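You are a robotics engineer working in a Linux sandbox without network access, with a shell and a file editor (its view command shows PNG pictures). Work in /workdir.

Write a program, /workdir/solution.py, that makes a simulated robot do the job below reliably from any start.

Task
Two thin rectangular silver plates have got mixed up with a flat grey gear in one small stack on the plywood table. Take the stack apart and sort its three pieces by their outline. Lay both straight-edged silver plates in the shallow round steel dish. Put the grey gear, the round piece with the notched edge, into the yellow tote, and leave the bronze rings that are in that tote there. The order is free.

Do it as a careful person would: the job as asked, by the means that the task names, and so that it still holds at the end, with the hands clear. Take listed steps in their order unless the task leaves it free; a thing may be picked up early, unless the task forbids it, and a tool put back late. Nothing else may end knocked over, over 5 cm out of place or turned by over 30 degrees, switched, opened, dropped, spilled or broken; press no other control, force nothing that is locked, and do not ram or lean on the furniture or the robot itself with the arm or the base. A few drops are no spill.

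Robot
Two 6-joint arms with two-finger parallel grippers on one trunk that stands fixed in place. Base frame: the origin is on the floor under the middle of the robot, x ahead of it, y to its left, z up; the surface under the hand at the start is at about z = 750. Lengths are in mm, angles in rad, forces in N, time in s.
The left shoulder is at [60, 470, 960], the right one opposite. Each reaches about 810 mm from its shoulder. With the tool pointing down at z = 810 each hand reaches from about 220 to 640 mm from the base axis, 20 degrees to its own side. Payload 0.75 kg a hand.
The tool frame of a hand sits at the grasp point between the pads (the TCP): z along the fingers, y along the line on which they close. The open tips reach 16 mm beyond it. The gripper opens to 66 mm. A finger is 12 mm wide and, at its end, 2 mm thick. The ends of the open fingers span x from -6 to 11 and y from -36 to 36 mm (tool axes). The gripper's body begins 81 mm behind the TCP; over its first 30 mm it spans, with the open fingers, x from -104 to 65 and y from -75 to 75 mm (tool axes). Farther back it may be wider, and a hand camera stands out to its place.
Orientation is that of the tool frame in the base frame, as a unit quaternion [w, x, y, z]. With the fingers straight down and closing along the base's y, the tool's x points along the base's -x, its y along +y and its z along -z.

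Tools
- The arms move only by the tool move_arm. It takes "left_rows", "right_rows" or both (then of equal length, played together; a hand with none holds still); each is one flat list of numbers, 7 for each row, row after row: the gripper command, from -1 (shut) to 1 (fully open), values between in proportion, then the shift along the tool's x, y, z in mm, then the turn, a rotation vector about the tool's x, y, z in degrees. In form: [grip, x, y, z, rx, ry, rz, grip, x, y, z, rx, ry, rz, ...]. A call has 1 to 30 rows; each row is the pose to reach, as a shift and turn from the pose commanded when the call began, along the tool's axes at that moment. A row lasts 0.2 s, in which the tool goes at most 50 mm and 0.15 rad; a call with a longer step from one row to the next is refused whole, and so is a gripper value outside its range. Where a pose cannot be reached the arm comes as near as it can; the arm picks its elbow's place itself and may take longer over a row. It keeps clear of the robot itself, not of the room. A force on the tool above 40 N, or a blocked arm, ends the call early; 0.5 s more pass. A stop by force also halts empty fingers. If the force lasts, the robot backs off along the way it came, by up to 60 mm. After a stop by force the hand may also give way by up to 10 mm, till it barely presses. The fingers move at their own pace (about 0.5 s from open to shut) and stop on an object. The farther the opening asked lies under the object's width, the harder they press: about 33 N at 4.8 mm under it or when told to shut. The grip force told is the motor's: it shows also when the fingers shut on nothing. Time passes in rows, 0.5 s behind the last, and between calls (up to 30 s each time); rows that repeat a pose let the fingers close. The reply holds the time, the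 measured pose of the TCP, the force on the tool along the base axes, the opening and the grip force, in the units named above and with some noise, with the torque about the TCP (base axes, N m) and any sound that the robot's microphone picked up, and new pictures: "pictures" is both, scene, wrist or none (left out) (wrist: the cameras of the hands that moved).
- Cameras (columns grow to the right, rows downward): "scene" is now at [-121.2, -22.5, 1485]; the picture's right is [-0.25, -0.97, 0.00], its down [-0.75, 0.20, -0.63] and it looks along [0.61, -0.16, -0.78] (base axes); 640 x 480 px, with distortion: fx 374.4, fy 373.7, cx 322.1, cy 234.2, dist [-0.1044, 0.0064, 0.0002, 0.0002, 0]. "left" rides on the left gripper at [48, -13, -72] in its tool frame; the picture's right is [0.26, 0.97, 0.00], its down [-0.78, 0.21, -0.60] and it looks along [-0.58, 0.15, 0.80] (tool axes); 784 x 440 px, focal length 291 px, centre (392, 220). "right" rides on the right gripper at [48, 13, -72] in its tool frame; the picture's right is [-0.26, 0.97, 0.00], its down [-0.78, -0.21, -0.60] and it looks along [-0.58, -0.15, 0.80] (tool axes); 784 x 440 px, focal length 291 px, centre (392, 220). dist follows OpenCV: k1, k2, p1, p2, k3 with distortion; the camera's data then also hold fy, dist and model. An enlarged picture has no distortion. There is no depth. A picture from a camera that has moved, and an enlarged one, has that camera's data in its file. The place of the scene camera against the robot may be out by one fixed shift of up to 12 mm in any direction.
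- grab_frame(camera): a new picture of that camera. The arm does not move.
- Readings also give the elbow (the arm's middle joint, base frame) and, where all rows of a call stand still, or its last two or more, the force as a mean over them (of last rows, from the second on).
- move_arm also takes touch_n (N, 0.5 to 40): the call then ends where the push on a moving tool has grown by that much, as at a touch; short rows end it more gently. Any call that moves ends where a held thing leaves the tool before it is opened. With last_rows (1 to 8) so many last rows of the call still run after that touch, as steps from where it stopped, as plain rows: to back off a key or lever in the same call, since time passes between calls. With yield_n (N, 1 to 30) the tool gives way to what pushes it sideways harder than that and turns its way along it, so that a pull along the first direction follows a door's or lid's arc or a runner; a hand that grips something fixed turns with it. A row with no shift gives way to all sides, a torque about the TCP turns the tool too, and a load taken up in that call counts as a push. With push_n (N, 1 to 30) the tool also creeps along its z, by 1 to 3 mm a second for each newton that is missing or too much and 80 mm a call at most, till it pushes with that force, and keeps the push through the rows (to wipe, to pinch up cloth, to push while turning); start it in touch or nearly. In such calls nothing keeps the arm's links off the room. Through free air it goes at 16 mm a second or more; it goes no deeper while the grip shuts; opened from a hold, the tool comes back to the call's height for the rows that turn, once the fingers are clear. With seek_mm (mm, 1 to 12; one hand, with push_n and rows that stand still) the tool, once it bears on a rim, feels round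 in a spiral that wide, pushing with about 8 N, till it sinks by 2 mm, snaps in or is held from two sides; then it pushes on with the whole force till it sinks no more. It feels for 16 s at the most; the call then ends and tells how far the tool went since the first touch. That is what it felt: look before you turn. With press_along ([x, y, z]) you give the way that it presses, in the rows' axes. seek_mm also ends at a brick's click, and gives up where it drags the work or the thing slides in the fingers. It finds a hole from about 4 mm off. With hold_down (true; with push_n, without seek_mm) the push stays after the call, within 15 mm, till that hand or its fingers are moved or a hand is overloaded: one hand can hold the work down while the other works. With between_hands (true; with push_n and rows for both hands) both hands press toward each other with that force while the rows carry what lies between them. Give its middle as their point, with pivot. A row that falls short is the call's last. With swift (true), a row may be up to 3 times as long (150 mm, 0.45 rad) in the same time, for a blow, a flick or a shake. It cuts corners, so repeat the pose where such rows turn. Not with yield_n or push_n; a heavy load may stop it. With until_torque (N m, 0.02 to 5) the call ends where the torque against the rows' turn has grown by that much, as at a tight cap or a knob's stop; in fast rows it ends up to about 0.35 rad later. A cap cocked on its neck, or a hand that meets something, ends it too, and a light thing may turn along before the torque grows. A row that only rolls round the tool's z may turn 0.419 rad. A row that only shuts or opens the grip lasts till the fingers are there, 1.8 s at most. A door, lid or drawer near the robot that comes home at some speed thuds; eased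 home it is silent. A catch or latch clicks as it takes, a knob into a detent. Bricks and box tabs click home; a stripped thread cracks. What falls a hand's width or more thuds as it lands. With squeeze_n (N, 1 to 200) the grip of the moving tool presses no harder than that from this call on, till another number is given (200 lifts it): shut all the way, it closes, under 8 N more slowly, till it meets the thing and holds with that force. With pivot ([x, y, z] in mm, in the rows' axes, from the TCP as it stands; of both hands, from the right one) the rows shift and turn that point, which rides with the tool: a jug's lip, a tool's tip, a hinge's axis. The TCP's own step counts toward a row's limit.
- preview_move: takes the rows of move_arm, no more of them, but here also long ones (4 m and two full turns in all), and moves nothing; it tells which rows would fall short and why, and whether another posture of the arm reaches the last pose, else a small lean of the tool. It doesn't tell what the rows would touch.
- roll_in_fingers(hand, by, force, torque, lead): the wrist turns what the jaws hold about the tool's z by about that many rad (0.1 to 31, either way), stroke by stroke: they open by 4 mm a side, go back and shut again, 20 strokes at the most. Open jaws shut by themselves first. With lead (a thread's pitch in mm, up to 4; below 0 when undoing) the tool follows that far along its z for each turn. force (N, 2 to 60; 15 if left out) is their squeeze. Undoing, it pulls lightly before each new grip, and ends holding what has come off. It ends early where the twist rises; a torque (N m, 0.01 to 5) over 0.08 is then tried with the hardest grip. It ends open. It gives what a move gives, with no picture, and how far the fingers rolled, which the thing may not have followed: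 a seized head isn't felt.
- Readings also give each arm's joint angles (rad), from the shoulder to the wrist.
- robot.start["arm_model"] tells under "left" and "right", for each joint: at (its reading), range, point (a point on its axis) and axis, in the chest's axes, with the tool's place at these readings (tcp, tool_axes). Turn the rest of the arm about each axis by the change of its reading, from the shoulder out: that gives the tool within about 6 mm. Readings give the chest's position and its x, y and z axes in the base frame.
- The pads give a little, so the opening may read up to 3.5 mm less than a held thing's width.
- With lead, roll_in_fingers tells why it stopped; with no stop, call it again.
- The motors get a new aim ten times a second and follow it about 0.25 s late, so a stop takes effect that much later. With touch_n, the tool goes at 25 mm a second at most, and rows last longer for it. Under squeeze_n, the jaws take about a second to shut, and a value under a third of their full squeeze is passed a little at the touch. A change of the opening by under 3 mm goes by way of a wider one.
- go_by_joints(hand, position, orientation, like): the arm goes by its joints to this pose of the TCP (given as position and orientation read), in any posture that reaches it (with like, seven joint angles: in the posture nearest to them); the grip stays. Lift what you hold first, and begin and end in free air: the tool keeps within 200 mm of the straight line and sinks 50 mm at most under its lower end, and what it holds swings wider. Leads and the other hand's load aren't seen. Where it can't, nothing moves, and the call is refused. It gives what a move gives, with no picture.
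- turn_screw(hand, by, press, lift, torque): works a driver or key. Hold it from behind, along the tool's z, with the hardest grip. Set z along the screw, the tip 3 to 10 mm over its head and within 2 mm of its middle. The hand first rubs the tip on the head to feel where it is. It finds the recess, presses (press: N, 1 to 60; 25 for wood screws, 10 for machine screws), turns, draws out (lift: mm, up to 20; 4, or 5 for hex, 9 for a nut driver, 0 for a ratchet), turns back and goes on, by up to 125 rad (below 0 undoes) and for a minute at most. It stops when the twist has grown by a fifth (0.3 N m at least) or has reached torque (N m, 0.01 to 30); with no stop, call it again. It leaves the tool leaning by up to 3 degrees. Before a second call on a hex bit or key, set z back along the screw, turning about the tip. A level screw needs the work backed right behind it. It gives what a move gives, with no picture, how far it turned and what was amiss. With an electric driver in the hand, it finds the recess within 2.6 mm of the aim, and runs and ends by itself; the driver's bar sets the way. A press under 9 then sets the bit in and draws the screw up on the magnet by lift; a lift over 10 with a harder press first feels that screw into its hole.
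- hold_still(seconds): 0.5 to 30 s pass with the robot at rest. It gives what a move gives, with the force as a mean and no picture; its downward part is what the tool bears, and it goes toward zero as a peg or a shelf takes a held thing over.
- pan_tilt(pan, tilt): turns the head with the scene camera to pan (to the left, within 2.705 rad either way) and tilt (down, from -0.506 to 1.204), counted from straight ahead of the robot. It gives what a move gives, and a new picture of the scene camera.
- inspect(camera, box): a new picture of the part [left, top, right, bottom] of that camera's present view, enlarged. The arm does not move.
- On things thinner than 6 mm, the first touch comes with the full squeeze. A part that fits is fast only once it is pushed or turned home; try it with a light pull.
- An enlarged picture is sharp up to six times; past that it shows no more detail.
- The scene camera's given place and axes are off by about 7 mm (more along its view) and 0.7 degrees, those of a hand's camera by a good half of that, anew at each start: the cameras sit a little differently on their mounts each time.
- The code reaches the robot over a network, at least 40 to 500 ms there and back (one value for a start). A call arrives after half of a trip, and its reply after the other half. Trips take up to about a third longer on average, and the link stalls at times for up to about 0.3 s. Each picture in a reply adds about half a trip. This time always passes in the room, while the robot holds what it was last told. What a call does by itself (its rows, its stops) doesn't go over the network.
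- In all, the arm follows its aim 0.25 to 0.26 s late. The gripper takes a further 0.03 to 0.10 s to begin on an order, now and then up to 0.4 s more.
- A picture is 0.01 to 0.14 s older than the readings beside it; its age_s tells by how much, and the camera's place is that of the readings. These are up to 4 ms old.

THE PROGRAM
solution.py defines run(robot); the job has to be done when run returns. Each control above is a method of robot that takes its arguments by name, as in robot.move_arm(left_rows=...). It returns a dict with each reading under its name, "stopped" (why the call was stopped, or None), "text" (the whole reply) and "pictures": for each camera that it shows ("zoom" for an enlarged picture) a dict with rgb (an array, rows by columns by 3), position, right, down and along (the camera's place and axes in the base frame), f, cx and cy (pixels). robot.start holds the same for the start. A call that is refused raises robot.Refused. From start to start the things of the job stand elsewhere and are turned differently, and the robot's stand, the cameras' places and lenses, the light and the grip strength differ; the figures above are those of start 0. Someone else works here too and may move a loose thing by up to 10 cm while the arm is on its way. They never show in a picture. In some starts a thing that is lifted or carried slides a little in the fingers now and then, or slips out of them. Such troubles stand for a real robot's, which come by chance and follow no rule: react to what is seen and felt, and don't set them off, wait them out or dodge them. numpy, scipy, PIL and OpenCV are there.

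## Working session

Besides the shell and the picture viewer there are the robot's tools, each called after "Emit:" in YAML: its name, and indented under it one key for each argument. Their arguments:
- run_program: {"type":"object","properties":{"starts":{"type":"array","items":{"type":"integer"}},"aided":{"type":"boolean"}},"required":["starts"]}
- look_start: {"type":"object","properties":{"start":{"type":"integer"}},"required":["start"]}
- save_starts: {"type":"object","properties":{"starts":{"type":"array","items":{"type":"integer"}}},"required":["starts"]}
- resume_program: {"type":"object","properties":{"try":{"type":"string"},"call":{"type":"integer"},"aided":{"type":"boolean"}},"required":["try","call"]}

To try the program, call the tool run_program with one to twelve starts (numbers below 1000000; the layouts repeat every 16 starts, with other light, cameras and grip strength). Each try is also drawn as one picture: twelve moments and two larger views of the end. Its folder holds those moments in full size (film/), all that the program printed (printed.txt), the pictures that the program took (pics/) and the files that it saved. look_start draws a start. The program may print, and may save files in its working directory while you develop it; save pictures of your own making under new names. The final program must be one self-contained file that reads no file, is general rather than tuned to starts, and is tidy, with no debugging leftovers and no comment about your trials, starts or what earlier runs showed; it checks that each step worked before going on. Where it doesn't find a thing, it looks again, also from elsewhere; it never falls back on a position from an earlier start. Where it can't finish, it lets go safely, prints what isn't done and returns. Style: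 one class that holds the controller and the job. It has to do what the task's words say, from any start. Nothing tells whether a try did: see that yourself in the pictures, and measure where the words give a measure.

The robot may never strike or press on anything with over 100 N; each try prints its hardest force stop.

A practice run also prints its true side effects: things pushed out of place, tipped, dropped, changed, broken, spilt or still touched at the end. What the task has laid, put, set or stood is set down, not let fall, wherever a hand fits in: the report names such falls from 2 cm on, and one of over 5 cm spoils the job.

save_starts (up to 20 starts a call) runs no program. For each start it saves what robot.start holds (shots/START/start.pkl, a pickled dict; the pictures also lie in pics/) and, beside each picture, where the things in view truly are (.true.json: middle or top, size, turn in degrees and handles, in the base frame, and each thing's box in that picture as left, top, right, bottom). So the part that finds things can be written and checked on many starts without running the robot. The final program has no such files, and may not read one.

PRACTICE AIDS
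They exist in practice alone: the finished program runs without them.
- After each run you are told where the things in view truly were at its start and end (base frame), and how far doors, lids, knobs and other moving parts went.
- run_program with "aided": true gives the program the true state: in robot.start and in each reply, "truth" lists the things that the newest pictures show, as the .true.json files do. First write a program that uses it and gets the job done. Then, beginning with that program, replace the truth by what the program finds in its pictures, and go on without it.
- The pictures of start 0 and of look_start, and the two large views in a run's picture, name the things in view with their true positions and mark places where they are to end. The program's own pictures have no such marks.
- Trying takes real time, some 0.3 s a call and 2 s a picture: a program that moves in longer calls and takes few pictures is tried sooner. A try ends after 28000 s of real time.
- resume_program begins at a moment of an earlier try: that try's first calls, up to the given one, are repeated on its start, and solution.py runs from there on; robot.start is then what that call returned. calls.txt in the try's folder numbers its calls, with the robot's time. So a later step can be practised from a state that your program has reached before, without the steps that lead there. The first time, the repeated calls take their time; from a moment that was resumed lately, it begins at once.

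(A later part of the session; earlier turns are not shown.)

```bash
cd /workdir; ls; ls dev src; wc -l src/*; cat dev/build.py; cat src/a_head.py src/b_geom.py
```

```text
dev
m0.png
m1.png
pics
runs
shots
solution.py
src
src_013
start0
dev:
arm.py
base.py
build.py
chaos.py
collect.py
core.py
exp1.py
exp2.py
g1.py
g2.py
gears.pkl
harness.py
kin.py
lib.py
lsv.py
maps.py
mkgear.py
mont.py
rec.py
slips.py
t1.py
t10.py
t11.py
t12.py
t13.py
t14.py
t15.py
t16.py
t2.py
t3.py
t4.py
t5.py
t6.py
t7.py
t8.py
t9.py
tips.py
tr.sh
views.py
views2.py
views3.py
vis.py

src:
a_head.py
b_geom.py
c_vis.py
d_job.py
   44 src/a_head.py
  183 src/b_geom.py
  348 src/c_vis.py
  672 src/d_job.py
 1247 total
import sys,glob
s=''.join(open(f).read() for f in sorted(glob.glob('/workdir/src/[a-d]_*.py')))
if sys.argv[1]!='final':
    s+=open('/workdir/dev/rec.py').read()+'\nREPLAY=%r\n'%(((sys.argv[2],int(sys.argv[3])) if sys.argv[1]=='replay' else None),)+open('/workdir/dev/harness.py').read()
    if sys.argv[1]=='extra': s+=open(sys.argv[2]).read()
open('/workdir/solution.py','w').write(s); compile(s,'solution.py','exec'); print(len(s.splitlines()),'lines')
"""Sorts a stack of two plates and a gear: the plates into the steel dish, the gear into the yellow tote.

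The scene camera tells what lies where. The hand camera then measures each piece and each container
just before the fingers go down. Lengths are in mm, angles in rad.
"""
import itertools
from types import SimpleNamespace

import cv2
import numpy as np
from scipy import ndimage as ndi
from scipy.optimize import least_squares, minimize
from scipy.spatial.transform import Rotation

HANDS = ("left", "right")
JOINTS = [0, 1, 3, 4, 5, 6]
UP = np.array([0.0, 0.0, 1.0])
DOWN = np.diag([-1.0, 1.0, -1.0])
TIP = np.array([1.35, 0.0, 16.0])
OPEN = 66.0
HAND_LENGTH = 216.0
HOVER = 840.0
TABLE = 750.0
CORNERS = np.array([[1, 1, 0], [-1, 1, 0], [-1, -1, 0], [1, -1, 0]]) / 2
PLATE_FACE = np.array([68.0, 34.6, 0.0])
GEAR_RADII = np.array([20.3, 23.6])
GEAR_BORE = 4.9

# Each kind is a rounded rectangle: half sides of its core, radius round that, height.
SHAPES = {"plate": (35, 18, 0, 5), "gear": (0, 0, 24, 12), "ring": (0, 0, 14, 12), "dish": (0, 0, 75, 42),
          "tote": (70, 95, 6, 50), "other": (0, 0, 32, 45), "deck": (200, 600, 0, 80)}
# Containers: thickness of the wall at the rim, its inward slope, height of the floor.
HOLLOWS = {"dish": (3, 0.43, 13.5), "tote": (6, 0.06, 4)}
HOMES = {"plate": "dish", "gear": "tote"}
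COUNTS = {"plate": 2, "gear": 1}
WIDTHS = {"plate": (31.5, 38.0), "gear": (39.0, 49.5)}
GRIP_DEPTHS = {"plate": 9.5, "gear": 11.0}
IMPOSSIBLE = 100.0
FAIR = {"plate": 0.55, "gear": 0.35}
SURE = {"plate": 0.68, "gear": 0.35}
FULL = {"plate": 1.0, "gear": 0.72}
SPANS = {"dish": 58, "tote": 88}
ROUNDS = 20
TRIES = 4


# ---- geometry

def turn(vector):
    return cv2.Rodrigues(np.asarray(vector, float))[0]


def turns(vectors):
    return Rotation.from_rotvec(vectors).as_matrix()


def turn_of(matrix):
    return Rotation.from_matrix(matrix).as_rotvec()


def spin(angle):
    return turn([0.0, 0.0, angle])


def wrap(angle):
    return (angle + np.pi) % (2 * np.pi) - np.pi


def unit(v):
    return v / np.linalg.norm(v, axis=-1, keepdims=True)


def apart(a, b):
    """The distance between points as seen from above."""
    return np.linalg.norm((np.asarray(a) - b)[..., :2], axis=-1)


def circle(count):
    angles = np.arange(count) * 2 * np.pi / count
    return np.stack([np.cos(angles), np.sin(angles), np.zeros(count)], -1)


def level_grid(middle, half, step):
    s = np.arange(-round(half / step), round(half / step) + 1) * step
    return np.asarray(middle, float) + np.stack(np.broadcast_arrays(s[:, None], s, 0.0), -1)


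def thing(kind, top, yaw=0.0, up=UP, score=1.0):
    """Something on the table; top is the middle of its upper face or rim, up that face's normal."""
    return SimpleNamespace(kind=kind, top=np.array(top, float), yaw=yaw, up=up, score=score)


def floor_of(container):
    return container.top[2] - SHAPES[container.kind][3] + HOLLOWS[container.kind][2]


def axes_of(item):
    across = np.cross(UP, item.up)
    return turn(across / np.sinc(np.arcsin(min(np.linalg.norm(across), 1)) / np.pi)) @ spin(item.yaw)


def outside(item, points):
    """How far the points lie outside the thing's outline as seen from above; negative within."""
    *half, radius, _ = SHAPES[item.kind]
    d = np.abs((points - item.top) @ spin(item.yaw))[..., :2] - half
    return np.linalg.norm(np.maximum(d, 0), axis=-1) + np.minimum(d.max(-1), 0) - radius


def holds(container, item):
    return outside(container, item.top) < -8 and item.top[2] < container.top[2] - 2


def clearance(items, points):
    """The least gap between the things and each set of points."""
    least = np.full(points.shape[:-2], 30.0)
    for item in items:
        side, above = outside(item, points), points[..., 2] - item.top[2]
        if item.kind in HOLLOWS:
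            wall, slope, _ = HOLLOWS[item.kind]
            side = np.maximum(side, -side - wall + slope * np.minimum(above, 0))
        least = np.minimum(least, np.maximum(side, above).min(-1))
    return least


def gripper_points(openings):
    """Corners of the fingers and of the gripper's body in tool axes, from the point between the tips."""
    points = [(x, y, -97) for x in (-104, -20, 65) for y in (-75, 0, 75)]
    for opening, side, h in itertools.product(openings, (-1, 1), (0, 6, 12, 20, 30, 45, 60, 80)):
        thick = 1.6 + 0.36 * h if h < 45 else 40
        points += [(x, side * (opening / 2 + y), -h) for x in (-5 - 0.19 * h, 0, 5 + 0.22 * h) for y in (0, thick)]
    return np.array(points, float)


def body_points(kind):
    """Points on the underside of a piece in its own axes, from the middle of its upper face."""
    *half, radius, height = SHAPES[kind]
    ways = circle(24)
    rim = np.clip(ways * 50, [-half[0], -half[1], 0], [*half, 0]) + ways * radius
    return np.vstack([rim, rim[::3] / 2]) - UP * height


def hull_of(piece):
    """Points on the upper face and on the underside of a piece."""
    below = body_points(piece.kind)
    return piece.top + np.vstack([below * [1, 1, 0], below]) @ axes_of(piece).T


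def lies_on(upper, lower):
    face = np.split(hull_of(upper), 2)[0]
    over = face[outside(lower, face) < -1]
    return len(over) > 0 and np.mean((over - lower.top) @ lower.up) > 2


# ---- the arms

def forward(arm, q):
    """The pose of the TCP and its Jacobian at these joint angles."""
    rotation, shift, axes, points = np.eye(3), np.zeros(3), [], []
    for axis, point, angle in zip(arm.axis, arm.point, q - arm.at):
        axes.append(rotation @ axis)
        points.append(rotation @ point + shift)
        joint = turn(axis * angle)
        rotation, shift = rotation @ joint, shift + rotation @ (point - joint @ point)
    tcp = rotation @ arm.tcp + shift
    return tcp, rotation @ arm.tool, np.hstack([np.cross(axes, tcp - np.array(points)), axes]).T


def inverse(arm, position, axes, q):
    q = np.array(q, float)
    for _ in range(40):
        p, a, jacobian = forward(arm, q)
        error = np.r_[position - p, turn_of(axes @ a.T)]
        if np.abs(error * [1, 1, 1, 500, 500, 500]).max() < 0.03:
            return q
        step = np.linalg.lstsq(jacobian, error, rcond=None)[0]
        q += step / max(1, np.abs(step).max() / 0.3)
    raise RuntimeError("a pose is out of reach")


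def heading(arm, points):
    d = points - arm.shoulder
    return np.arctan2(d[..., 1], d[..., 0])


def yaw_of(arm, tips, axes):
    """The hand's turn about the vertical, counted so that the wrist need not roll past its stop."""
    ahead = heading(arm, tips)
    return ahead + wrap(np.arctan2(-axes[..., 0, 1], axes[..., 1, 1]) - ahead)


def pitched(angles):
    """Hand axes with the fingers swung forward, away from the camera, about the line on which they close."""
    return turns(np.multiply.outer(angles, [0, -1, 0])) @ DOWN


def leaning(arm, points, angles):
    """Turns about the points that bring the wrist toward the shoulder."""
    return turns(np.cross(unit((points - arm.shoulder) * [1, 1, 0]), UP) * np.asarray(angles)[..., None])


def lean_needed(arm, points):
    return np.arcsin(np.clip((apart(points, arm.shoulder) - 560) / HAND_LENGTH, 0, 1))


def strain(arm, tips, axes):
    """The cost of hand poses; it grows toward full stretch and toward the end of the wrist's roll."""
    stretch = np.linalg.norm(tips + 70 * UP - HAND_LENGTH * axes[..., 2] - arm.shoulder, axis=-1)
    roll = np.abs(yaw_of(arm, tips, axes) - heading(arm, tips))
    return ((np.maximum(stretch - 555, 0) / 15) ** 2 + (roll / 1.6) ** 2
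            + IMPOSSIBLE * ((stretch > 592) | (stretch < 220) | (roll > 2.7)))


def within_reach(arm, tip, axes):
    """The nearest point at the same height that the fingertips reach at ease."""
    wrist = tip - HAND_LENGTH * axes[:, 2] - arm.shoulder
    return tip - unit(wrist * [1, 1, 0]) * max(apart(wrist, 0) - np.sqrt(590 ** 2 - wrist[2] ** 2), 0)


def crowding(items, points, weight):
    """The cost of coming near things with each set of points; walls may not be touched at all."""
    walls = clearance([item for item in items if item.kind in ("dish", "tote", "deck", "other")], points)
    small = clearance([item for item in items if item.kind in ("plate", "gear", "ring")], points)
    return 4 * np.exp(-np.maximum(walls, -9) / 3.5) + IMPOSSIBLE * (walls < -2) + weight / (1 + np.exp(small / 1.5))


def combinations(*choices):
    return [grid.ravel() for grid in np.meshgrid(*choices, indexing="ij")]
```

```bash
cd /workdir; cat -n src/c_vis.py
```

```text
     1	
     2	
     3	# ---- pictures
     4	
     5	def view_of(picture):
     6	    return dict(rgb=picture["rgb"], f=picture["f"], centre=np.array([picture["cx"], picture["cy"]]),
     7	                eye=np.array(picture["position"]), axes=np.array([picture[k] for k in ("right", "down", "along")]))
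     8	
     9	
    10	def project(view, points):
    11	    c = (np.asarray(points, float) - view["eye"]) @ view["axes"].T
    12	    return c[..., :2] / np.maximum(c[..., 2:], 1e-3) * view["f"] + view["centre"]
    13	
    14	
    15	def at_height(view, points, z):
    16	    """Where the camera's rays through the points reach the height z."""
    17	    rays = points - view["eye"]
    18	    return view["eye"] + rays * (z - view["eye"][2]) / rays[..., 2:]
    19	
    20	
    21	def pixels_per_mm(view, point):
    22	    return view["f"] / max((point - view["eye"]) @ view["axes"][2], 10)
    23	
    24	
    25	def sample(image, pixels):
    26	    return ndi.map_coordinates(image, [pixels[..., 1], pixels[..., 0]], order=1, cval=np.nan)
    27	
    28	
    29	def seen(view, name, points, blur=0.0):
    30	    """One of the view's maps at these points, blurred by so many mm; NaN where they are hidden."""
    31	    sigma = blur * pixels_per_mm(view, points.reshape(-1, 3).mean(0))
    32	    image = cv2.GaussianBlur(view[name], (0, 0), sigma) if sigma > 0.5 else view[name]
    33	    return sample(np.where(view["hidden"], np.nan, image), project(view, points))
    34	
    35	
    36	def add_colours(view, wood):
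    37	    """Adds maps that compare each pixel with the plywood, so that light and colour cast do not matter."""
    38	    rgb = cv2.GaussianBlur(view["rgb"].astype(np.float32), (0, 0), 0.8)
    39	    warm = (rgb[..., 0] + rgb[..., 1]) / 2
    40	    ratio = (rgb[..., 2] + 1) / (warm + 1)
    41	    low, high = (0.45, 0.84) if wood is None else (wood - 0.07, wood + 0.07)
    42	    woody = (ratio > low) & (ratio < high) & (warm > 45) & (rgb[..., 0] > 0.92 * rgb[..., 1])
    43	    if woody.mean() > 0.1:
    44	        wood = float(np.median(ratio[woody]))
    45	    level = np.median(warm[woody]) if woody.mean() > 0.05 else max(np.percentile(warm, 70), 45)
    46	    usual = wood or 0.65
    47	    view.update(wood=wood, blue=ratio / usual, light=warm / level, grey=(rgb[..., 2] - usual * warm) / level,
    48	                pale=np.maximum(rgb[..., 2] - 0.55 * usual * warm, 0) / level)
    49	    dark = (view["light"] < 0.33) & (view["blue"] > 0.75)
    50	    parts, _ = ndi.label(ndi.binary_opening(dark, iterations=4))
    51	    border = np.concatenate([parts[5], parts[-6], parts[:, 5], parts[:, -6]])
    52	    view["hidden"] = ndi.binary_dilation(np.isin(parts, border[border > 0]), iterations=4)
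    53	    return view
    54	
    55	
    56	def hide(view, points):
    57	    """The view without what lies behind the hull of these points."""
    58	    mask = view["hidden"].astype(np.uint8)
    59	    hull = cv2.convexHull(np.rint(project(view, points)).astype(np.int32))
    60	    return {**view, "hidden": cv2.fillConvexPoly(mask, hull, 1) > 0}
    61	
    62	
    63	def peaks(score, least, spacing, most):
    64	    """Indices of the highest local maxima of a map."""
    65	    found = np.argwhere((score == ndi.maximum_filter(score, int(spacing))) & (score > least))
    66	    return sorted(map(tuple, found), key=lambda at: -score[at])[:most]
    67	
    68	
    69	def band(inner, outer, step, sector=None):
    70	    """A kernel that takes the mean over an annulus, or over its part toward a direction."""
    71	    offsets = level_grid([0, 0, 0], outer, step)
    72	    radius = apart(offsets, 0)
    73	    kernel = (radius >= inner) & (radius <= outer)
    74	    if sector is not None:
    75	        kernel &= offsets @ sector > 0.9 * radius
    76	    return kernel / kernel.sum()
    77	
    78	
    79	def hole_scores(plan, hole, inner, outer, step, spare=0):
    80	    """For each point, how much darker it is than a ring round it; so many eighths of that may be dark too."""
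    81	    known = np.isfinite(plan)
    82	    plan = np.where(known, plan, 0).astype(np.float32)
    83	    sectors = np.sort([cv2.filter2D(plan, -1, band(inner, outer, step, way)) for way in circle(8)], 0)
    84	    ring = sectors[:spare + 1].mean(0)
    85	    middle = cv2.filter2D(np.where(known, plan, 3).astype(np.float32), -1, band(0, hole, step))
    86	    return np.clip((ring - middle) / (np.abs(ring) + 0.1), 0, 1)
    87	
    88	
    89	def off_line(a, b, points):
    90	    d = unit(b - a)
    91	    return (points - a) @ [d[1], -d[0]]
    92	
    93	
    94	def falling_edges(image, a, b, outward, reach, keep):
    95	    """Straight edges near the line a-b at which the image falls: (strength, points), best first."""
    96	    t = np.linspace(0.06, 0.94, 30)
    97	    along = unit(b - a)
    98	    normal = np.array([along[1], -along[0]])
    99	    normal *= np.sign(normal @ outward)
   100	    s = np.arange(-reach - 3, reach + 3.1, 0.5)
   101	    grid = (a + t[:, None] * (b - a))[:, None] + s[:, None] * normal
   102	    profile = np.mean([sample(image, grid + w * along) for w in (-1, 0, 1)], 0)
   103	    fall = np.zeros_like(profile)
   104	    fall[:, 2:-2] = np.nan_to_num(profile[:, :-4] - profile[:, 4:])
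   105	    skew = np.ceil(min(reach, 0.12 * np.linalg.norm(b - a)))
   106	    shear = np.rint(2 * np.arange(-skew, skew + 1)[:, None] * (t - 0.5)).astype(int)
   107	    index = np.clip(np.arange(len(s)) + shear[:, :, None], 0, len(s) - 1)
   108	    rows = np.arange(len(t))
   109	    score = (np.sign(fall) * np.sqrt(np.abs(fall)))[rows[:, None], index].mean(1)
   110	    best = score.max(0)
   111	    edges = []
   112	    for peak, in peaks(best, max(0.35 * best.max(), 1e-3), 9, keep):
   113	        window = np.clip(index[score[:, peak].argmax(), :, peak, None] + np.arange(-3, 4), 1, len(s) - 2)
   114	        at = window[rows, fall[rows[:, None], window].argmax(1)]
   115	        y0, y1, y2 = (fall[rows, at + k] for k in (-1, 0, 1))
   116	        good = (y0 > 0) & (y2 > 0) & (y1 >= y0) & (y1 >= y2) & (y1 > 0.3 * np.percentile(y1, 80))
   117	        if good.sum() >= 5:
   118	            fine = 0.25 * (y0 - y2) / np.minimum(y0 - 2 * y1 + y2, -1e-9)
   119	            edges.append((best[peak], (grid[rows, at] + fine[:, None] * normal)[good]))
   120	    return edges
   121	
   122	
   123	def fit_mount(view, opening):
   124	    """How far a hand camera (view, in the tool frame) sits off its given place; None if unclear."""
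   125	    edges, normals = [], []
   126	    for side in (-1, 1):
   127	        near, far = np.array([6.2, side * opening / 2, 16]), np.array([-3.5, side * opening / 2, 16])
   128	        outer = near + [0, side * 1.6, 0]
   129	        for a, b in ((outer, outer + [1.8, side * 2.9, -8]), (near, far), (far, far + [-1.5, 0, -8])):
   130	            edges.append(np.array([a, b]))
   131	            a, b, inside = project(view, [a, b, near - [3.2, 0, 8]])
   132	            normals.append(unit(b - a)[::-1] * [1, -1] * -np.sign(off_line(a, b, inside)))
   133	    bright = cv2.GaussianBlur(view["rgb"].max(2).astype(np.float32), (0, 0), 0.8) + 10
   134	    t = np.linspace(0.1, 0.9, 6)[:, None]
   135	    step = np.repeat(normals, len(t), 0) * view["f"] / 130
   136	    shifts = np.array(list(itertools.product(np.arange(-11, 11.1, 0.8), repeat=3)))
   137	    pixels = project(view, np.concatenate([a + t * (b - a) for a, b in edges]) - shifts[:, None])
   138	    soft = cv2.GaussianBlur(np.log(bright), (0, 0), view["f"] / 290)
   139	    contrast = np.nan_to_num(sample(soft, pixels + step) - sample(soft, pixels - step))
   140	    shift = shifts[np.minimum(contrast, 0.8).mean(1).argmax()]
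   141	
   142	    def misfit(x, found):
   143	        return np.concatenate([off_line(*project(view, edge - x), f[0][1]) for edge, f in zip(edges, found)])
   144	
   145	    for reach in (view["f"] / 90, 3):
   146	        found = [falling_edges(-bright, *project(view, edge - shift), n, reach, 1) for edge, n in zip(edges, normals)]
   147	        if not all(found):
   148	            return None
   149	        fit = least_squares(misfit, shift, args=(found,), loss="soft_l1", f_scale=0.5)
   150	        shift = fit.x
   151	    return shift if np.median(np.abs(fit.fun)) < 1.5 else None
   152	
   153	
   154	# ---- finding the pieces
   155	
   156	def search_plates(view, middle, half):
   157	    """Places near middle that have a plate's four straight edges, best first."""
   158	    step = 0.8
   159	    grid = level_grid(middle, half + 42, step)
   160	    slopes = np.nan_to_num(np.gradient(seen(view, "grey", grid, 0.3), step)).astype(np.float32)
   161	    size = grid.shape[:2]
   162	    centre = ((size[0] - 1) / 2,) * 2
   163	    best, best_yaw = np.zeros(size, np.float32), np.zeros(size)
   164	    for yaw in np.arange(0, np.pi, np.pi / 60):
   165	        warp = cv2.getRotationMatrix2D(centre, -np.degrees(yaw), 1)
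   166	        sides = []
   167	        for axis in (0, 1):
   168	            way = spin(yaw)[:2, axis].astype(np.float32)
   169	            rise = cv2.warpAffine(np.tanh(np.tensordot(way, slopes, 1) / 0.02), warp, size)
   170	            rise = ndi.uniform_filter1d(rise, int(0.9 * PLATE_FACE[1 - axis] / step), 1 - axis)
   171	            for sign in (1, -1):
   172	                strongest = ndi.maximum_filter1d(-sign * rise, 7 - 2 * axis, axis)
   173	                sides.append(np.roll(strongest, -sign * round(PLATE_FACE[axis] / 2 / step), axis))
   174	        score = (np.mean(sides, 0) + np.min(sides, 0)) / 2
   175	        score = cv2.warpAffine(score, warp, size, flags=cv2.INTER_LINEAR | cv2.WARP_INVERSE_MAP)
   176	        best_yaw[score > best] = yaw
   177	        best = np.maximum(best, score)
   178	    best = ndi.gaussian_filter(best, 1) * (apart(grid, middle) <= half)
   179	    return [thing("plate", grid[at], best_yaw[at], score=float(best[at])) for at in peaks(best, 0.3, 12 / step, 4)]
   180	
   181	
   182	def fit_plate(view, guess, reach):
   183	    """A plate's upper face in space, from its edges; the score is the share of them that fits."""
   184	    image = np.where(view["hidden"], np.nan, view["grey"])
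   185	    x = np.r_[guess.top, guess.yaw, np.cross(UP, guess.up)[:2]]
   186	    scale = pixels_per_mm(view, guess.top)
   187	    steps = np.diag([0.1, 0.1, 0.1, 1e-3, 1e-3, 1e-3])
   188	
   189	    def corners(x):
   190	        return project(view, x[:3] + (CORNERS * PLATE_FACE) @ (turn([x[4], x[5], 0]) @ spin(x[3])).T)
   191	
   192	    def misfit(x, edges):
   193	        c = corners(x)
   194	        return np.concatenate([off_line(c[i], c[(i + 1) % 4], e) / scale for i, e in enumerate(edges)] + [x[4:] * 0.6])
   195	
   196	    def ends(points):
   197	        mid = points.mean(0)
   198	        d = np.linalg.svd(points - mid)[2][0]
   199	        return mid + np.outer([-1, 1], d) * np.std((points - mid) @ d)
   200	
   201	    for pixels, keep in ((reach * scale, 3), (max(0.7 * scale, 2), 1)):
   202	        c = corners(x)
   203	        found = [falling_edges(image, c[i], c[(i + 1) % 4], c[i] + c[(i + 1) % 4] - 2 * c.mean(0), pixels, keep)
   204	                 for i in range(4)]
   205	        if not all(found):
   206	            return None
   207	        choices = []
   208	        for edges in itertools.product(*[[(s / f[0][0], p, ends(p)) for s, p in f] for f in found]):
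   209	            y, short = x.copy(), [e[2] for e in edges]
   210	            for _ in range(3):
   211	                r = misfit(y, short)
   212	                jacobian = np.array([misfit(y + d, short) - r for d in steps]).T
   213	                y -= np.linalg.lstsq(jacobian, r, rcond=None)[0] @ steps
   214	            cost = np.linalg.norm(misfit(y, short)) - 0.25 * sum(e[0] for e in edges)
   215	            choices.append((cost, y, [e[1] for e in edges]))
   216	        _, x, edges = min(choices, key=lambda choice: choice[0])
   217	        fit = least_squares(misfit, x, args=(edges,), loss="soft_l1", f_scale=0.1, x_scale=np.diag(steps))
   218	        x = fit.x
   219	    share = np.sum(np.abs(fit.fun[:-2]) < max(0.15, 0.5 / scale)) / 120
   220	    return thing("plate", x[:3], x[3], turn([x[4], x[5], 0]) @ UP, share)
   221	
   222	
   223	def search_gears(view, middle, half):
   224	    """Places near middle that have a dark bore in a grey disc, best first."""
   225	    grid = level_grid(middle, half + 18, 1.0)
   226	    score = hole_scores(seen(view, "pale", grid, 0.4), 3.5, 8, 15, 1.0, 3) * (apart(grid, middle) <= half)
   227	    return [thing("gear", grid[at]) for at in peaks(score, 0.08, 15, 4)]
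   228	
   229	
   230	def fit_gear(view, guess):
   231	    """The gear's upper face in space; the score is the share of its outline that is notched."""
   232	    x = np.r_[guess.top, np.cross(UP, guess.up)[:2]]
   233	    leeway = np.r_[np.full(3, 0.25 * np.linalg.norm(view["eye"] - guess.top)), 0.7, 0.7]
   234	    bounds, ways = (x - leeway, x + leeway), circle(152)
   235	
   236	    def first_edges(x, ways, start, end):
   237	        """Where rays that begin on the gear's face first leave it."""
   238	        run = np.arange(start, end, np.copysign(0.1, end - start))
   239	        rays = x[:3] + (ways[:, None] * run[:, None]) @ turn([x[3], x[4], 0]).T
   240	        profile = np.log(seen(view, "pale", rays, 0.15) + 0.03)
   241	        change = np.abs(np.gradient(ndi.uniform_filter1d(profile, 3, mode="nearest"), 0.1, axis=1))
   242	        change = np.nan_to_num(change) * np.isfinite(np.cumsum(profile, 1))
   243	        edge = (change == ndi.maximum_filter1d(change, 7)) & (change > np.maximum(0.1, 0.4 * change.max(1)[:, None]))
   244	        return np.where(edge.any(1)[:, None], rays[np.arange(len(ways)), edge.argmax(1)], np.nan)
   245	
   246	    def radii(x, points):
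   247	        axes = turn([x[3], x[4], 0])
   248	        eye = {"eye": (view["eye"] - x[:3]) @ axes}
   249	        return apart(at_height(eye, (points - x[:3]) @ axes, 0), 0)
   250	
   251	    def misfit(x, rim, bore, rough):
   252	        r = radii(x, rim)
   253	        nearest = GEAR_RADII.mean() if rough else GEAR_RADII[(r > GEAR_RADII.mean()).astype(int)]
   254	        return np.r_[np.nan_to_num(np.r_[r - nearest, radii(x, bore) - GEAR_BORE], posinf=0), x[3:] * 2]
   255	
   256	    for start, end, tolerance in ((10, 32, 2.0), (16.5, 26.5, 1.0), (16.5, 26.5, 0.3)):
   257	        rim, bore = first_edges(x, ways, start, end), first_edges(x, circle(30), 10, 0)
   258	        x = least_squares(misfit, x, args=(rim, bore, tolerance > 1), bounds=bounds, loss="cauchy", f_scale=tolerance,
   259	                          x_scale=[1, 1, 1, 0.02, 0.02], max_nfev=40).x
   260	    r = np.nan_to_num(radii(x, rim))
   261	    outline = 1.0 * (np.abs(r - GEAR_RADII[1]) < 0.8) - 1.0 * (np.abs(r - GEAR_RADII[0]) < 0.8)
   262	    notched = min(2 * np.abs(np.fft.rfft(outline))[12:30].max() / len(ways), 1)
   263	    return thing("gear", x[:3], 0.0, turn([x[3], x[4], 0]) @ UP, notched)
   264	
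   265	
   266	def fit_piece(view, guess):
   267	    """The piece that the picture shows at a guess, or None if nothing there fits well."""
   268	    fit = fit_plate(view, guess, 5) if guess.kind == "plate" else fit_gear(view, guess)
   269	    leeway = 0.09 * (view["eye"][2] - guess.top[2]) + 20
   270	    if fit and fit.score > FAIR[fit.kind] and fit.up[2] > 0.6 and abs(fit.top[2] - guess.top[2]) < leeway:
   271	        return fit
   272	    return None
   273	
   274	
   275	def find_pieces(view, middles, half, expected=()):
   276	    """The plates and the gear that the picture shows near any of the middles, the most fully seen first."""
   277	    guesses = list(expected)
   278	    for middle in middles:
   279	        guesses += search_gears(view, middle, half) + search_plates(view, middle, half)
   280	    pieces = []
   281	    for fit in sorted(filter(None, (fit_piece(view, guess) for guess in guesses)), key=lambda fit: -fit.score):
   282	        if not any(p.kind == fit.kind and apart(at_height(view, fit.top, p.top[2]), p.top) < 16 for p in pieces):
   283	            pieces.append(fit)
   284	    return pieces
   285	
   286	
   287	# ---- finding the containers
   288	
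   289	def silhouette(view, container, points):
   290	    """How far the camera's rays through the points pass outside the container's colour."""
   291	    depths = (0, 16, 32, 48) if container.kind == "tote" else (0,)
   292	    return np.min([outside(container, at_height(view, points, container.top[2] - d)) + 0.08 * d for d in depths], 0)
   293	
   294	
   295	def fit_container(view, guess, half):
   296	    """The dish or tote within half of the guess; the score is the share of it that was seen. None if absent."""
   297	    step = 2.5
   298	    grid = level_grid(guess.top, half + 150, step)
   299	    blue = np.nan_to_num(seen(view, "blue", grid, 0.8), nan=-1)
   300	    if guess.kind == "tote":
   301	        vote = np.clip((0.76 - blue) / 0.12, -1, 1) * (blue >= 0)
   302	        vote[ndi.binary_fill_holes(vote > 0) & (vote < 0)] = 0
   303	        yaws, full = np.radians(np.arange(-90, 90, 6)), 30000
   304	    else:
   305	        vote = np.clip((blue - 1.13) / 0.1, -1, 1) * (blue >= 0)
   306	        beside_wood = ndi.distance_transform_edt(~ndi.binary_opening(vote < -0.5)) * step < 15
   307	        vote *= (vote < 0) | beside_wood
   308	        yaws, full = [0.0], 6000
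   309	    vote *= step ** 2 / full
   310	    offsets, away = level_grid([0, 0, 0], 130, step), apart(grid, guess.top)
   311	    scores = np.array([
   312	        cv2.filter2D(vote, -1, 1.0 * (outside(thing(guess.kind, [0, 0, 0], guess.yaw + yaw), offsets) < 0),
   313	                     borderType=cv2.BORDER_CONSTANT) - 0.02 * abs(yaw) - 0.02 * away / half - (away > half)
   314	        for yaw in yaws])
   315	    k, *at = np.unravel_index(scores.argmax(), scores.shape)
   316	    start = np.r_[grid[tuple(at)], guess.yaw + yaws[k]]
   317	    near = (vote != 0) & (apart(grid, start[:3]) < 170)
   318	    points, votes = grid[near], vote[near]
   319	
   320	    def covered(x):
   321	        return votes @ (0.5 - 0.5 * np.tanh(silhouette(view, thing(guess.kind, x[:3], x[3]), points) / 1.5))
   322	
   323	    def cost(x):
   324	        return 0.002 * ((x[2] - guess.top[2]) / 4) ** 2 + 0.02 * (x[3] - start[3]) ** 2 - covered(x)
   325	
   326	    simplex = np.vstack([start, start + np.diag([6, 6, 3, 0.06])])
   327	    x = minimize(cost, start, method="Nelder-Mead", options=dict(initial_simplex=simplex, xatol=0.1, fatol=1e-4)).x
   328	    return thing(guess.kind, x[:3], x[3], score=covered(x)) if covered(x) > 0.15 else None
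   329	
   330	
   331	def find_rings(view, tote):
   332	    grid = level_grid([*tote.top[:2], floor_of(tote) + SHAPES["ring"][3]], 125, 1.0)
   333	    score = hole_scores(seen(view, "light", grid, 0.5), 5, 8.5, 12, 1.0)
   334	    bronze = ndi.uniform_filter(1.0 * (seen(view, "blue", grid) < 1.1), 21) > 0.6
   335	    score = ndi.gaussian_filter(score, 1) * bronze * (outside(tote, grid) < -15)
   336	    return [thing("ring", grid[at], score=float(score[at])) for at in peaks(score, 0.33, 31, 12)]
   337	
   338	
   339	def table_area(view, grid):
   340	    """Which points of a level grid lie on the plywood top, and which of these are bare."""
   341	    bare = np.abs(seen(view, "blue", grid, 1.0) - 0.97) < 0.17
   342	    parts, _ = ndi.label(ndi.binary_opening(bare, iterations=2))
   343	    sizes = np.bincount(parts.ravel(), minlength=2)[1:]
   344	    area = np.zeros(bare.shape, np.uint8)
   345	    if sizes.max() > 0:
   346	        cells = np.argwhere(np.isin(parts, 1 + np.flatnonzero(sizes > 0.15 * sizes.max())))
   347	        cv2.fillConvexPoly(area, cv2.convexHull(cells[:, ::-1].astype(np.int32)), 1)
   348	    return ndi.binary_erosion(area, iterations=2), bare
```

```bash
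cd /workdir; cat -n src/d_job.py | sed -n 1,340p
```

```text
     1	
     2	
     3	# ---- the controller and the job
     4	
     5	class Sorter:
     6	    """Looks at the table, carries the uppermost stray piece to its container, and looks again."""
     7	
     8	    def __init__(self, robot):
     9	        self.robot = robot
    10	        self.state = dict(robot.start)
    11	        self.arms = [self.describe(hand) for hand in HANDS]
    12	        self.arm = self.arms[0]
    13	        self.head = None
    14	        self.wood = {}
    15	        self.things = []
    16	        self.bare_spots = np.zeros((0, 3))
    17	        self.origin = np.zeros(3)
    18	        self.held = None
    19	        self.last_held = np.mean([self.read_pose(arm)[0] for arm in self.arms], 0)
    20	        self.laid = {kind: [] for kind in COUNTS}
    21	        self.fallen = set()
    22	        self.failures = []
    23	        self.dish_checked = False
    24	
    25	    def describe(self, hand):
    26	        """An arm's geometry, and first guesses of what is learnt about it on the way."""
    27	        model, picture = self.state["arm_model"][hand], self.state["pictures"][hand]
    28	        chest = np.array(self.state["chest position"])
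    29	        arm = SimpleNamespace(
    30	            name=hand, at=np.array(model["at"])[JOINTS], point=np.array(model["point"])[JOINTS] + chest,
    31	            axis=unit(np.array(model["axis"])[JOINTS]), tcp=np.array(model["tcp"]) + chest,
    32	            tool=turn(turn_of(np.array(model["tool_axes"]).T)), command=None, grip=1.0, parked=False,
    33	            lag=np.array([[-3.5, 4, 0, -4, -8, -4], [2.5, 45, 22, 4, 8, 4]]) / 1000,
    34	            droop=np.eye(3), offset=np.zeros(3), mount_shift=np.zeros(3), calibrated=False)
    35	        position, axes = self.read_pose(arm)
    36	        arm.shoulder = arm.point[1]
    37	        arm.eye = (picture["position"] - position) @ axes
    38	        arm.sight = np.array([picture[k] for k in ("right", "down", "along")]) @ axes
    39	        return arm
    40	
    41	    # ---- readings
    42	
    43	    def read_pose(self, arm):
    44	        w, x, y, z = self.state[arm.name + "_orientation"]
    45	        return np.array(self.state[arm.name + "_position"], float), Rotation.from_quat([x, y, z, w]).as_matrix()
    46	
    47	    def joints(self):
    48	        angles = np.array(self.state[self.arm.name + "_joint angles"])[JOINTS]
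    49	        return inverse(self.arm, *self.read_pose(self.arm), angles)
    50	
    51	    def opening(self):
    52	        return self.state[self.arm.name + "_opening"]
    53	
    54	    def tilt(self, tip):
    55	        """The turn from the hand's read to its true orientation; it swings round with the arm."""
    56	        swing = spin(heading(self.arm, tip))
    57	        return swing @ self.arm.droop @ swing.T
    58	
    59	    def pose(self):
    60	        """The point between the fingertips, and the hand's true axes."""
    61	        position, axes = self.read_pose(self.arm)
    62	        tip = position + axes @ TIP
    63	        return tip, self.tilt(tip) @ axes
    64	
    65	    def load(self):
    66	        """The held piece where it is now."""
    67	        tip, axes = self.pose()
    68	        own = axes @ pitched(self.held.pitch).T
    69	        return thing(self.held.kind, tip + axes @ self.held.offset, np.arctan2(-own[0, 1], own[1, 1]), own[:, 2])
    70	
    71	    # ---- motion
    72	
    73	    def note(self, reply):
    74	        """Takes in a reply, and raises if the call was cut short or the held piece is gone."""
    75	        self.state.update(reply)
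    76	        trouble = reply["stopped"]
    77	        if self.held and self.opening() < 3:
    78	            trouble = f"the {self.held.kind} slipped out of the fingers"
    79	            self.fallen.add(self.held.kind)
    80	            self.held = None
    81	        if self.held:
    82	            self.last_held = self.load().top - self.origin
    83	        if trouble:
    84	            self.arm.command = None
    85	            if not self.held:
    86	                self.aim_jaws(self.opening() + 6)
    87	            raise RuntimeError(trouble)
    88	
    89	    def play(self, steps):
    90	        """Plays rows, each a shift and a turn in tool axes."""
    91	        rows = [float(v) for shift, swing in steps for v in (self.arm.grip, *shift, *np.degrees(swing))]
    92	        self.note(self.robot.move_arm(**{self.arm.name + "_rows": rows}, pictures="none"))
    93	
    94	    def send(self, poses):
    95	        """Commands the TCP through these poses."""
    96	        steps, (p0, a0) = [], self.arm.command
    97	        for p, a in poses:
    98	            w = turn_of(a0.T @ a)
    99	            n = int(max(np.linalg.norm(p - p0) / 45, np.linalg.norm(w) / 0.14)) + 1
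   100	            steps += [(p0 + (p - p0) * i / n, a0 @ turn(w * i / n)) for i in range(1, n + 1)]
   101	            p0, a0 = p, a
   102	        for first in range(0, len(steps), 30):
   103	            batch, (p0, a0) = steps[first:first + 30], self.arm.command
   104	            self.play([((p - p0) @ a0, turn_of(a0.T @ a)) for p, a in batch])
   105	            self.arm.command = batch[-1]
   106	
   107	    def regain(self):
   108	        """At the start and after a stop: lifts the hand clear and gives it a pose that it is known to aim at."""
   109	        tip, axes = self.pose()
   110	        if tip[2] < HOVER:
   111	            way = (within_reach(self.arm, np.r_[tip[:2], HOVER], axes) - tip) @ axes
   112	            self.play([(way * share, np.zeros(3)) for share in np.linspace(0.1, 1, 10)])
   113	        position, axes = self.read_pose(self.arm)
   114	        self.note(self.robot.go_by_joints(
   115	            hand=self.arm.name, position=(position + 10 * UP).tolist(), like=self.state[self.arm.name + "_joint angles"],
   116	            orientation=np.roll(Rotation.from_matrix(axes).as_quat(), 1).tolist()))
   117	        self.arm.command = position + 10 * UP, axes
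   118	
   119	    def move(self, tip, axes, speed=25.0, learn=True):
   120	        """Takes the fingertips along a straight line, leading each joint by its friction."""
   121	        arm = self.arm
   122	        if arm.command is None:
   123	            self.regain()
   124	        arm.parked = False
   125	        axes = self.tilt(tip).T @ axes
   126	        p0, a0 = self.read_pose(arm)
   127	        tip0 = p0 + a0 @ TIP
   128	        twist = yaw_of(arm, tip, axes) - yaw_of(arm, tip0, a0)
   129	        swing = turn_of(axes @ (spin(twist) @ a0).T)
   130	        q0 = q = self.joints()
   131	        aim = inverse(arm, *arm.command, q)
   132	        way, poses = np.zeros(6), []
   133	        n = int(max(np.linalg.norm(tip - tip0) / speed, (abs(twist) + np.linalg.norm(swing)) / 0.08)) + 3
   134	        for u in (1 - np.cos(np.pi * np.arange(1, n + 1) / n)) / 2:
   135	            a = turn(swing * u) @ spin(twist * u) @ a0
   136	            goal = inverse(arm, tip0 + u * (tip - tip0) - a @ TIP, a, q)
   137	            moving = np.abs(goal - q) > 0.001
   138	            way, q = np.where(moving, np.sign(goal - q), way), np.where(moving, goal, q)
   139	            wanted = np.where(way == 0, aim, goal - np.where(way > 0, *arm.lag))
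   140	            sudden = not poses and np.abs(wanted - aim - (goal - q0)).max() > 0.012
   141	            poses += [forward(arm, aim + (wanted - aim) * k)[:2] for k in ((0.5, 0.8, 1) if sudden else (1,))]
   142	            aim = wanted
   143	        self.send(poses + poses[-1:])
   144	        if learn:
   145	            q = self.joints()
   146	            news = np.clip(q - aim - np.where(way > 0, *arm.lag), -0.012, 0.012) * (way * (q - q0) > 0.003)
   147	            arm.lag += news * np.where(way > 0, [[0.7], [0.3]], [[0.3], [0.7]])
   148	
   149	    def rise(self, z, speed=10.0):
   150	        if self.arm.command is None:
   151	            self.regain()
   152	        tip, axes = self.pose()
   153	        if tip[2] < z - 3:
   154	            self.move(within_reach(self.arm, np.r_[tip[:2], z], axes), axes, speed)
   155	
   156	    def feel_down(self, lowest):
   157	        """Lowers the fingertips in small steps; tells whether something bore them above the lowest height."""
   158	        z = self.pose()[0][2]
   159	        while z > lowest:
   160	            position, axes = self.arm.command
   161	            self.send([(position - UP * step, axes) for step in (1.2, 2.4)])
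   162	            before, z = z, self.pose()[0][2]
   163	            if before - z < 0.6:
   164	                return True
   165	        return False
   166	
   167	    def aim_jaws(self, opening):
   168	        self.arm.grip = float(np.clip(2 * opening / OPEN - 1, -1, 1))
   169	
   170	    def jaws(self, opening, rows=3):
   171	        self.aim_jaws(opening)
   172	        self.send([self.arm.command] * rows)
   173	
   174	    def take_up(self, arm):
   175	        """Makes this the working arm: parks the other and shifts what is known to where this one finds it."""
   176	        if arm is not self.arm:
   177	            self.park()
   178	        self.arm = arm
   179	        self.shift_things(arm.offset - self.origin)
   180	
   181	    def park(self):
   182	        """Takes the empty hand out of the scene camera's view."""
   183	        if not self.arm.parked:
   184	            self.rise(HOVER + 10)
   185	            self.aim_jaws(OPEN)
   186	            self.move(self.arm.shoulder * [1, 0.9, 1] + [190, 0, 75], DOWN, 35)
   187	            self.arm.parked = True
   188	
   189	    # ---- cameras
   190	
   191	    def picture(self, camera, box=None):
   192	        if box is None:
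   193	            picture = self.robot.grab_frame(camera=camera)["pictures"][camera]
   194	        else:
   195	            picture = self.robot.inspect(camera=camera, box=[int(v) for v in box])["pictures"]["zoom"]
   196	        view = view_of(picture)
   197	        if camera in HANDS:
   198	            axes = turn(turn_of(view["axes"].T @ self.arm.sight))
   199	            tip = view["eye"] + axes @ (TIP - self.arm.eye)
   200	            view.update(self.hand_camera(tip, self.tilt(tip) @ axes))
   201	        self.wood[camera] = add_colours(view, self.wood.get(camera))["wood"]
   202	        return view
   203	
   204	    def hand_camera(self, tip, axes):
   205	        return dict(eye=tip + axes @ (self.arm.eye + self.arm.mount_shift - TIP), axes=self.arm.sight @ axes.T)
   206	
   207	    def close_up(self, camera, middle, half):
   208	        """A picture enlarged to a square round a point."""
   209	        view = self.head
   210	        if camera in HANDS:
   211	            view = {**view_of(self.robot.start["pictures"][camera]), **self.hand_camera(*self.pose())}
   212	        pixels = project(view, middle + CORNERS * 2 * half)
   213	        size = np.array(view["rgb"].shape[1::-1])
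   214	        low = np.clip(pixels.min(0), 0, size - 80)
   215	        return self.picture(camera, [*low, *np.clip(pixels.max(0), low + 80, size)])
   216	
   217	    def calibrate(self):
   218	        """Finds the hand camera's true place from where it sees the open fingertips."""
   219	        view = self.picture(self.arm.name, [225, 80, 560, 268])
   220	        shift = fit_mount({**view, "eye": self.arm.eye, "axes": self.arm.sight}, self.opening())
   221	        if shift is not None:
   222	            self.arm.mount_shift, self.arm.calibrated = shift, True
   223	
   224	    def level(self, pieces):
   225	        """Corrects the hand's tilt, and the pieces just measured with it, by one of them that lies flat."""
   226	        flat = [piece for piece in pieces if piece.up[2] > np.cos(0.13)]
   227	        if flat:
   228	            tip, _ = self.pose()
   229	            best = max(flat, key=lambda piece: piece.score + (piece.kind == "plate"))
   230	            fix, swing = turn(np.cross(best.up, UP)), spin(heading(self.arm, tip))
   231	            self.arm.droop = swing.T @ fix @ swing @ self.arm.droop
   232	            for piece in pieces:
   233	                piece.top, piece.up = tip + fix @ (piece.top - tip), fix @ piece.up
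   234	                piece.up = UP if piece.up[2] > np.cos(0.07) else piece.up
   235	
   236	    # ---- what lies where
   237	
   238	    def known(self, *kinds):
   239	        return [item for item in self.things if item.kind in kinds]
   240	
   241	    def within(self, container):
   242	        return [item for item in self.known("ring", *COUNTS) if holds(container, item)]
   243	
   244	    def home(self, kind):
   245	        return self.known(HOMES[kind])[0]
   246	
   247	    def at_home(self, kind):
   248	        return [piece for piece in self.known(kind) if piece.score > SURE[kind] and holds(self.home(kind), piece)]
   249	
   250	    def missing(self, kind):
   251	        """How many pieces are not known to be in their container; after a fall only those laid there count."""
   252	        seen_there = 0 if kind in self.fallen else len(self.at_home(kind))
   253	        return max(COUNTS[kind] - max(len(self.laid[kind]), seen_there), 0)
   254	
   255	    def strays(self):
   256	        """Pieces outside their container, and such as fell into it and are yet to be laid down properly."""
   257	        pieces = []
   258	        for kind, laid in self.laid.items():
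   259	            inside = self.at_home(kind)
   260	            if len(inside) < COUNTS[kind] or self.missing(kind):
   261	                pieces += [piece for piece in self.known(kind) if not holds(self.home(kind), piece)]
   262	            if self.missing(kind) and kind in self.fallen and len(inside) > len(laid):
   263	                places = np.reshape(laid, (-1, 3)) + self.home(kind).top
   264	                pieces.append(max(inside, key=lambda piece: apart(places, piece.top).sum()))
   265	        return pieces
   266	
   267	    def failures_at(self, piece):
   268	        return sum(apart(place, piece.top - self.origin) < 35 for place in self.failures)
   269	
   270	    def candidates(self):
   271	        return [piece for piece in self.strays() if self.failures_at(piece) < TRIES]
   272	
   273	    def ground(self, point):
   274	        """The height of the table, or of a container's floor, at a point."""
   275	        return max([TABLE] + [floor_of(item) for item in self.known(*HOLLOWS) if outside(item, point) < 0])
   276	
   277	    def shift_things(self, shift):
   278	        self.origin = self.origin + shift
   279	        for item in self.things:
   280	            item.top = item.top + shift
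   281	
   282	    def forget(self, items):
   283	        self.things = [item for item in self.things if not any(item is gone for gone in items)]
   284	
   285	    def remember(self, items):
   286	        """Newly seen things replace what was known of their kind, or not recognised, at their places."""
   287	        self.forget([old for old in self.things for new in items
   288	                     if apart(old.top, new.top) < {new.kind: 24, "other": 36}.get(old.kind, 0)])
   289	        self.things += items
   290	
   291	    def scene_pieces(self, view, middle, half):
   292	        """Pieces near middle; the scene camera is too far off to tell their height or tilt."""
   293	        return [thing(piece.kind, at_height(view, piece.top, middle[2]), piece.yaw, score=piece.score)
   294	                for piece in find_pieces(view, [middle], half)]
   295	
   296	    def hand_pieces(self, middle, half, expected=()):
   297	        """Pieces near middle as the hand camera measures them; one that has fallen may rest on a rim."""
   298	        rims = [np.r_[middle[:2], container.top[2] + 8] for container in self.known(*HOLLOWS)
   299	                if self.fallen and abs(outside(container, middle)) < half + 20]
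   300	        return find_pieces(self.close_up(self.arm.name, middle, half + 45), [middle, *rims], half + 10 * len(rims), expected)
   301	
   302	    def overview(self):
   303	        """A picture of the table and the two containers in it; the head turns till both are found."""
   304	        for pan in (0.0, 0.3, -0.3):
   305	            reply = self.robot.pan_tilt(pan=pan, tilt=0.9)
   306	            self.note(reply)
   307	            self.head = view_of(reply["pictures"]["scene"])
   308	            view = self.close_up("scene", np.array([540.0, 0.0, TABLE]), 340)
   309	            guesses = [thing(kind, [450, 0, TABLE + SHAPES[kind][3]]) for kind in HOLLOWS]
   310	            found = [fit_container(view, guess, 400) for guess in guesses]
   311	            if all(found):
   312	                for container, guess in zip(found, guesses):
   313	                    container.top = at_height(view, container.top, guess.top[2])
   314	                return view, found
   315	        raise RuntimeError("the dish and the tote are not both in view")
   316	
   317	    def survey(self):
   318	        """Parks the arms and maps the table afresh with the scene camera."""
   319	        for arm in self.arms:
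   320	            self.take_up(arm)
   321	            self.park()
   322	        view, containers = self.overview()
   323	        self.things, self.origin = [thing("deck", [-10, 0, TABLE + SHAPES["deck"][3]]), *containers], np.zeros(3)
   324	        grid = level_grid([450, 0, TABLE + 8], 450, 3)
   325	        area, bare = table_area(view, grid)
   326	        for container in containers:
   327	            middle = np.r_[container.top[:2], floor_of(container) + 8]
   328	            close = self.close_up("scene", middle, SPANS[container.kind] + 35)
   329	            self.remember(self.scene_pieces(close, middle, SPANS[container.kind]))
   330	            self.remember(find_rings(close, container) if container.kind == "tote" else [])
   331	            area &= np.min([outside(container, at_height(view, grid, z)) for z in (TABLE, container.top[2])], 0) > 6
   332	        free = ndi.distance_transform_edt(area & bare) * 3 > 50
   333	        self.bare_spots = grid[::3, ::3][free[::3, ::3]] - 8 * UP
   334	        blobs, count = ndi.label(ndi.binary_opening(area & ~bare, iterations=2))
   335	        for points in (grid[blobs == k + 1] for k in range(count)):
   336	            middle = (points.min(0) + points.max(0)) / 2 + 6 * UP
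   337	            half = np.clip(apart(points, middle).max(), 25, 90)
   338	            pieces = self.scene_pieces(self.close_up("scene", middle, half + 40), middle, half)
   339	            self.remember(pieces)
   340	            if not pieces and len(points) > 90:
```

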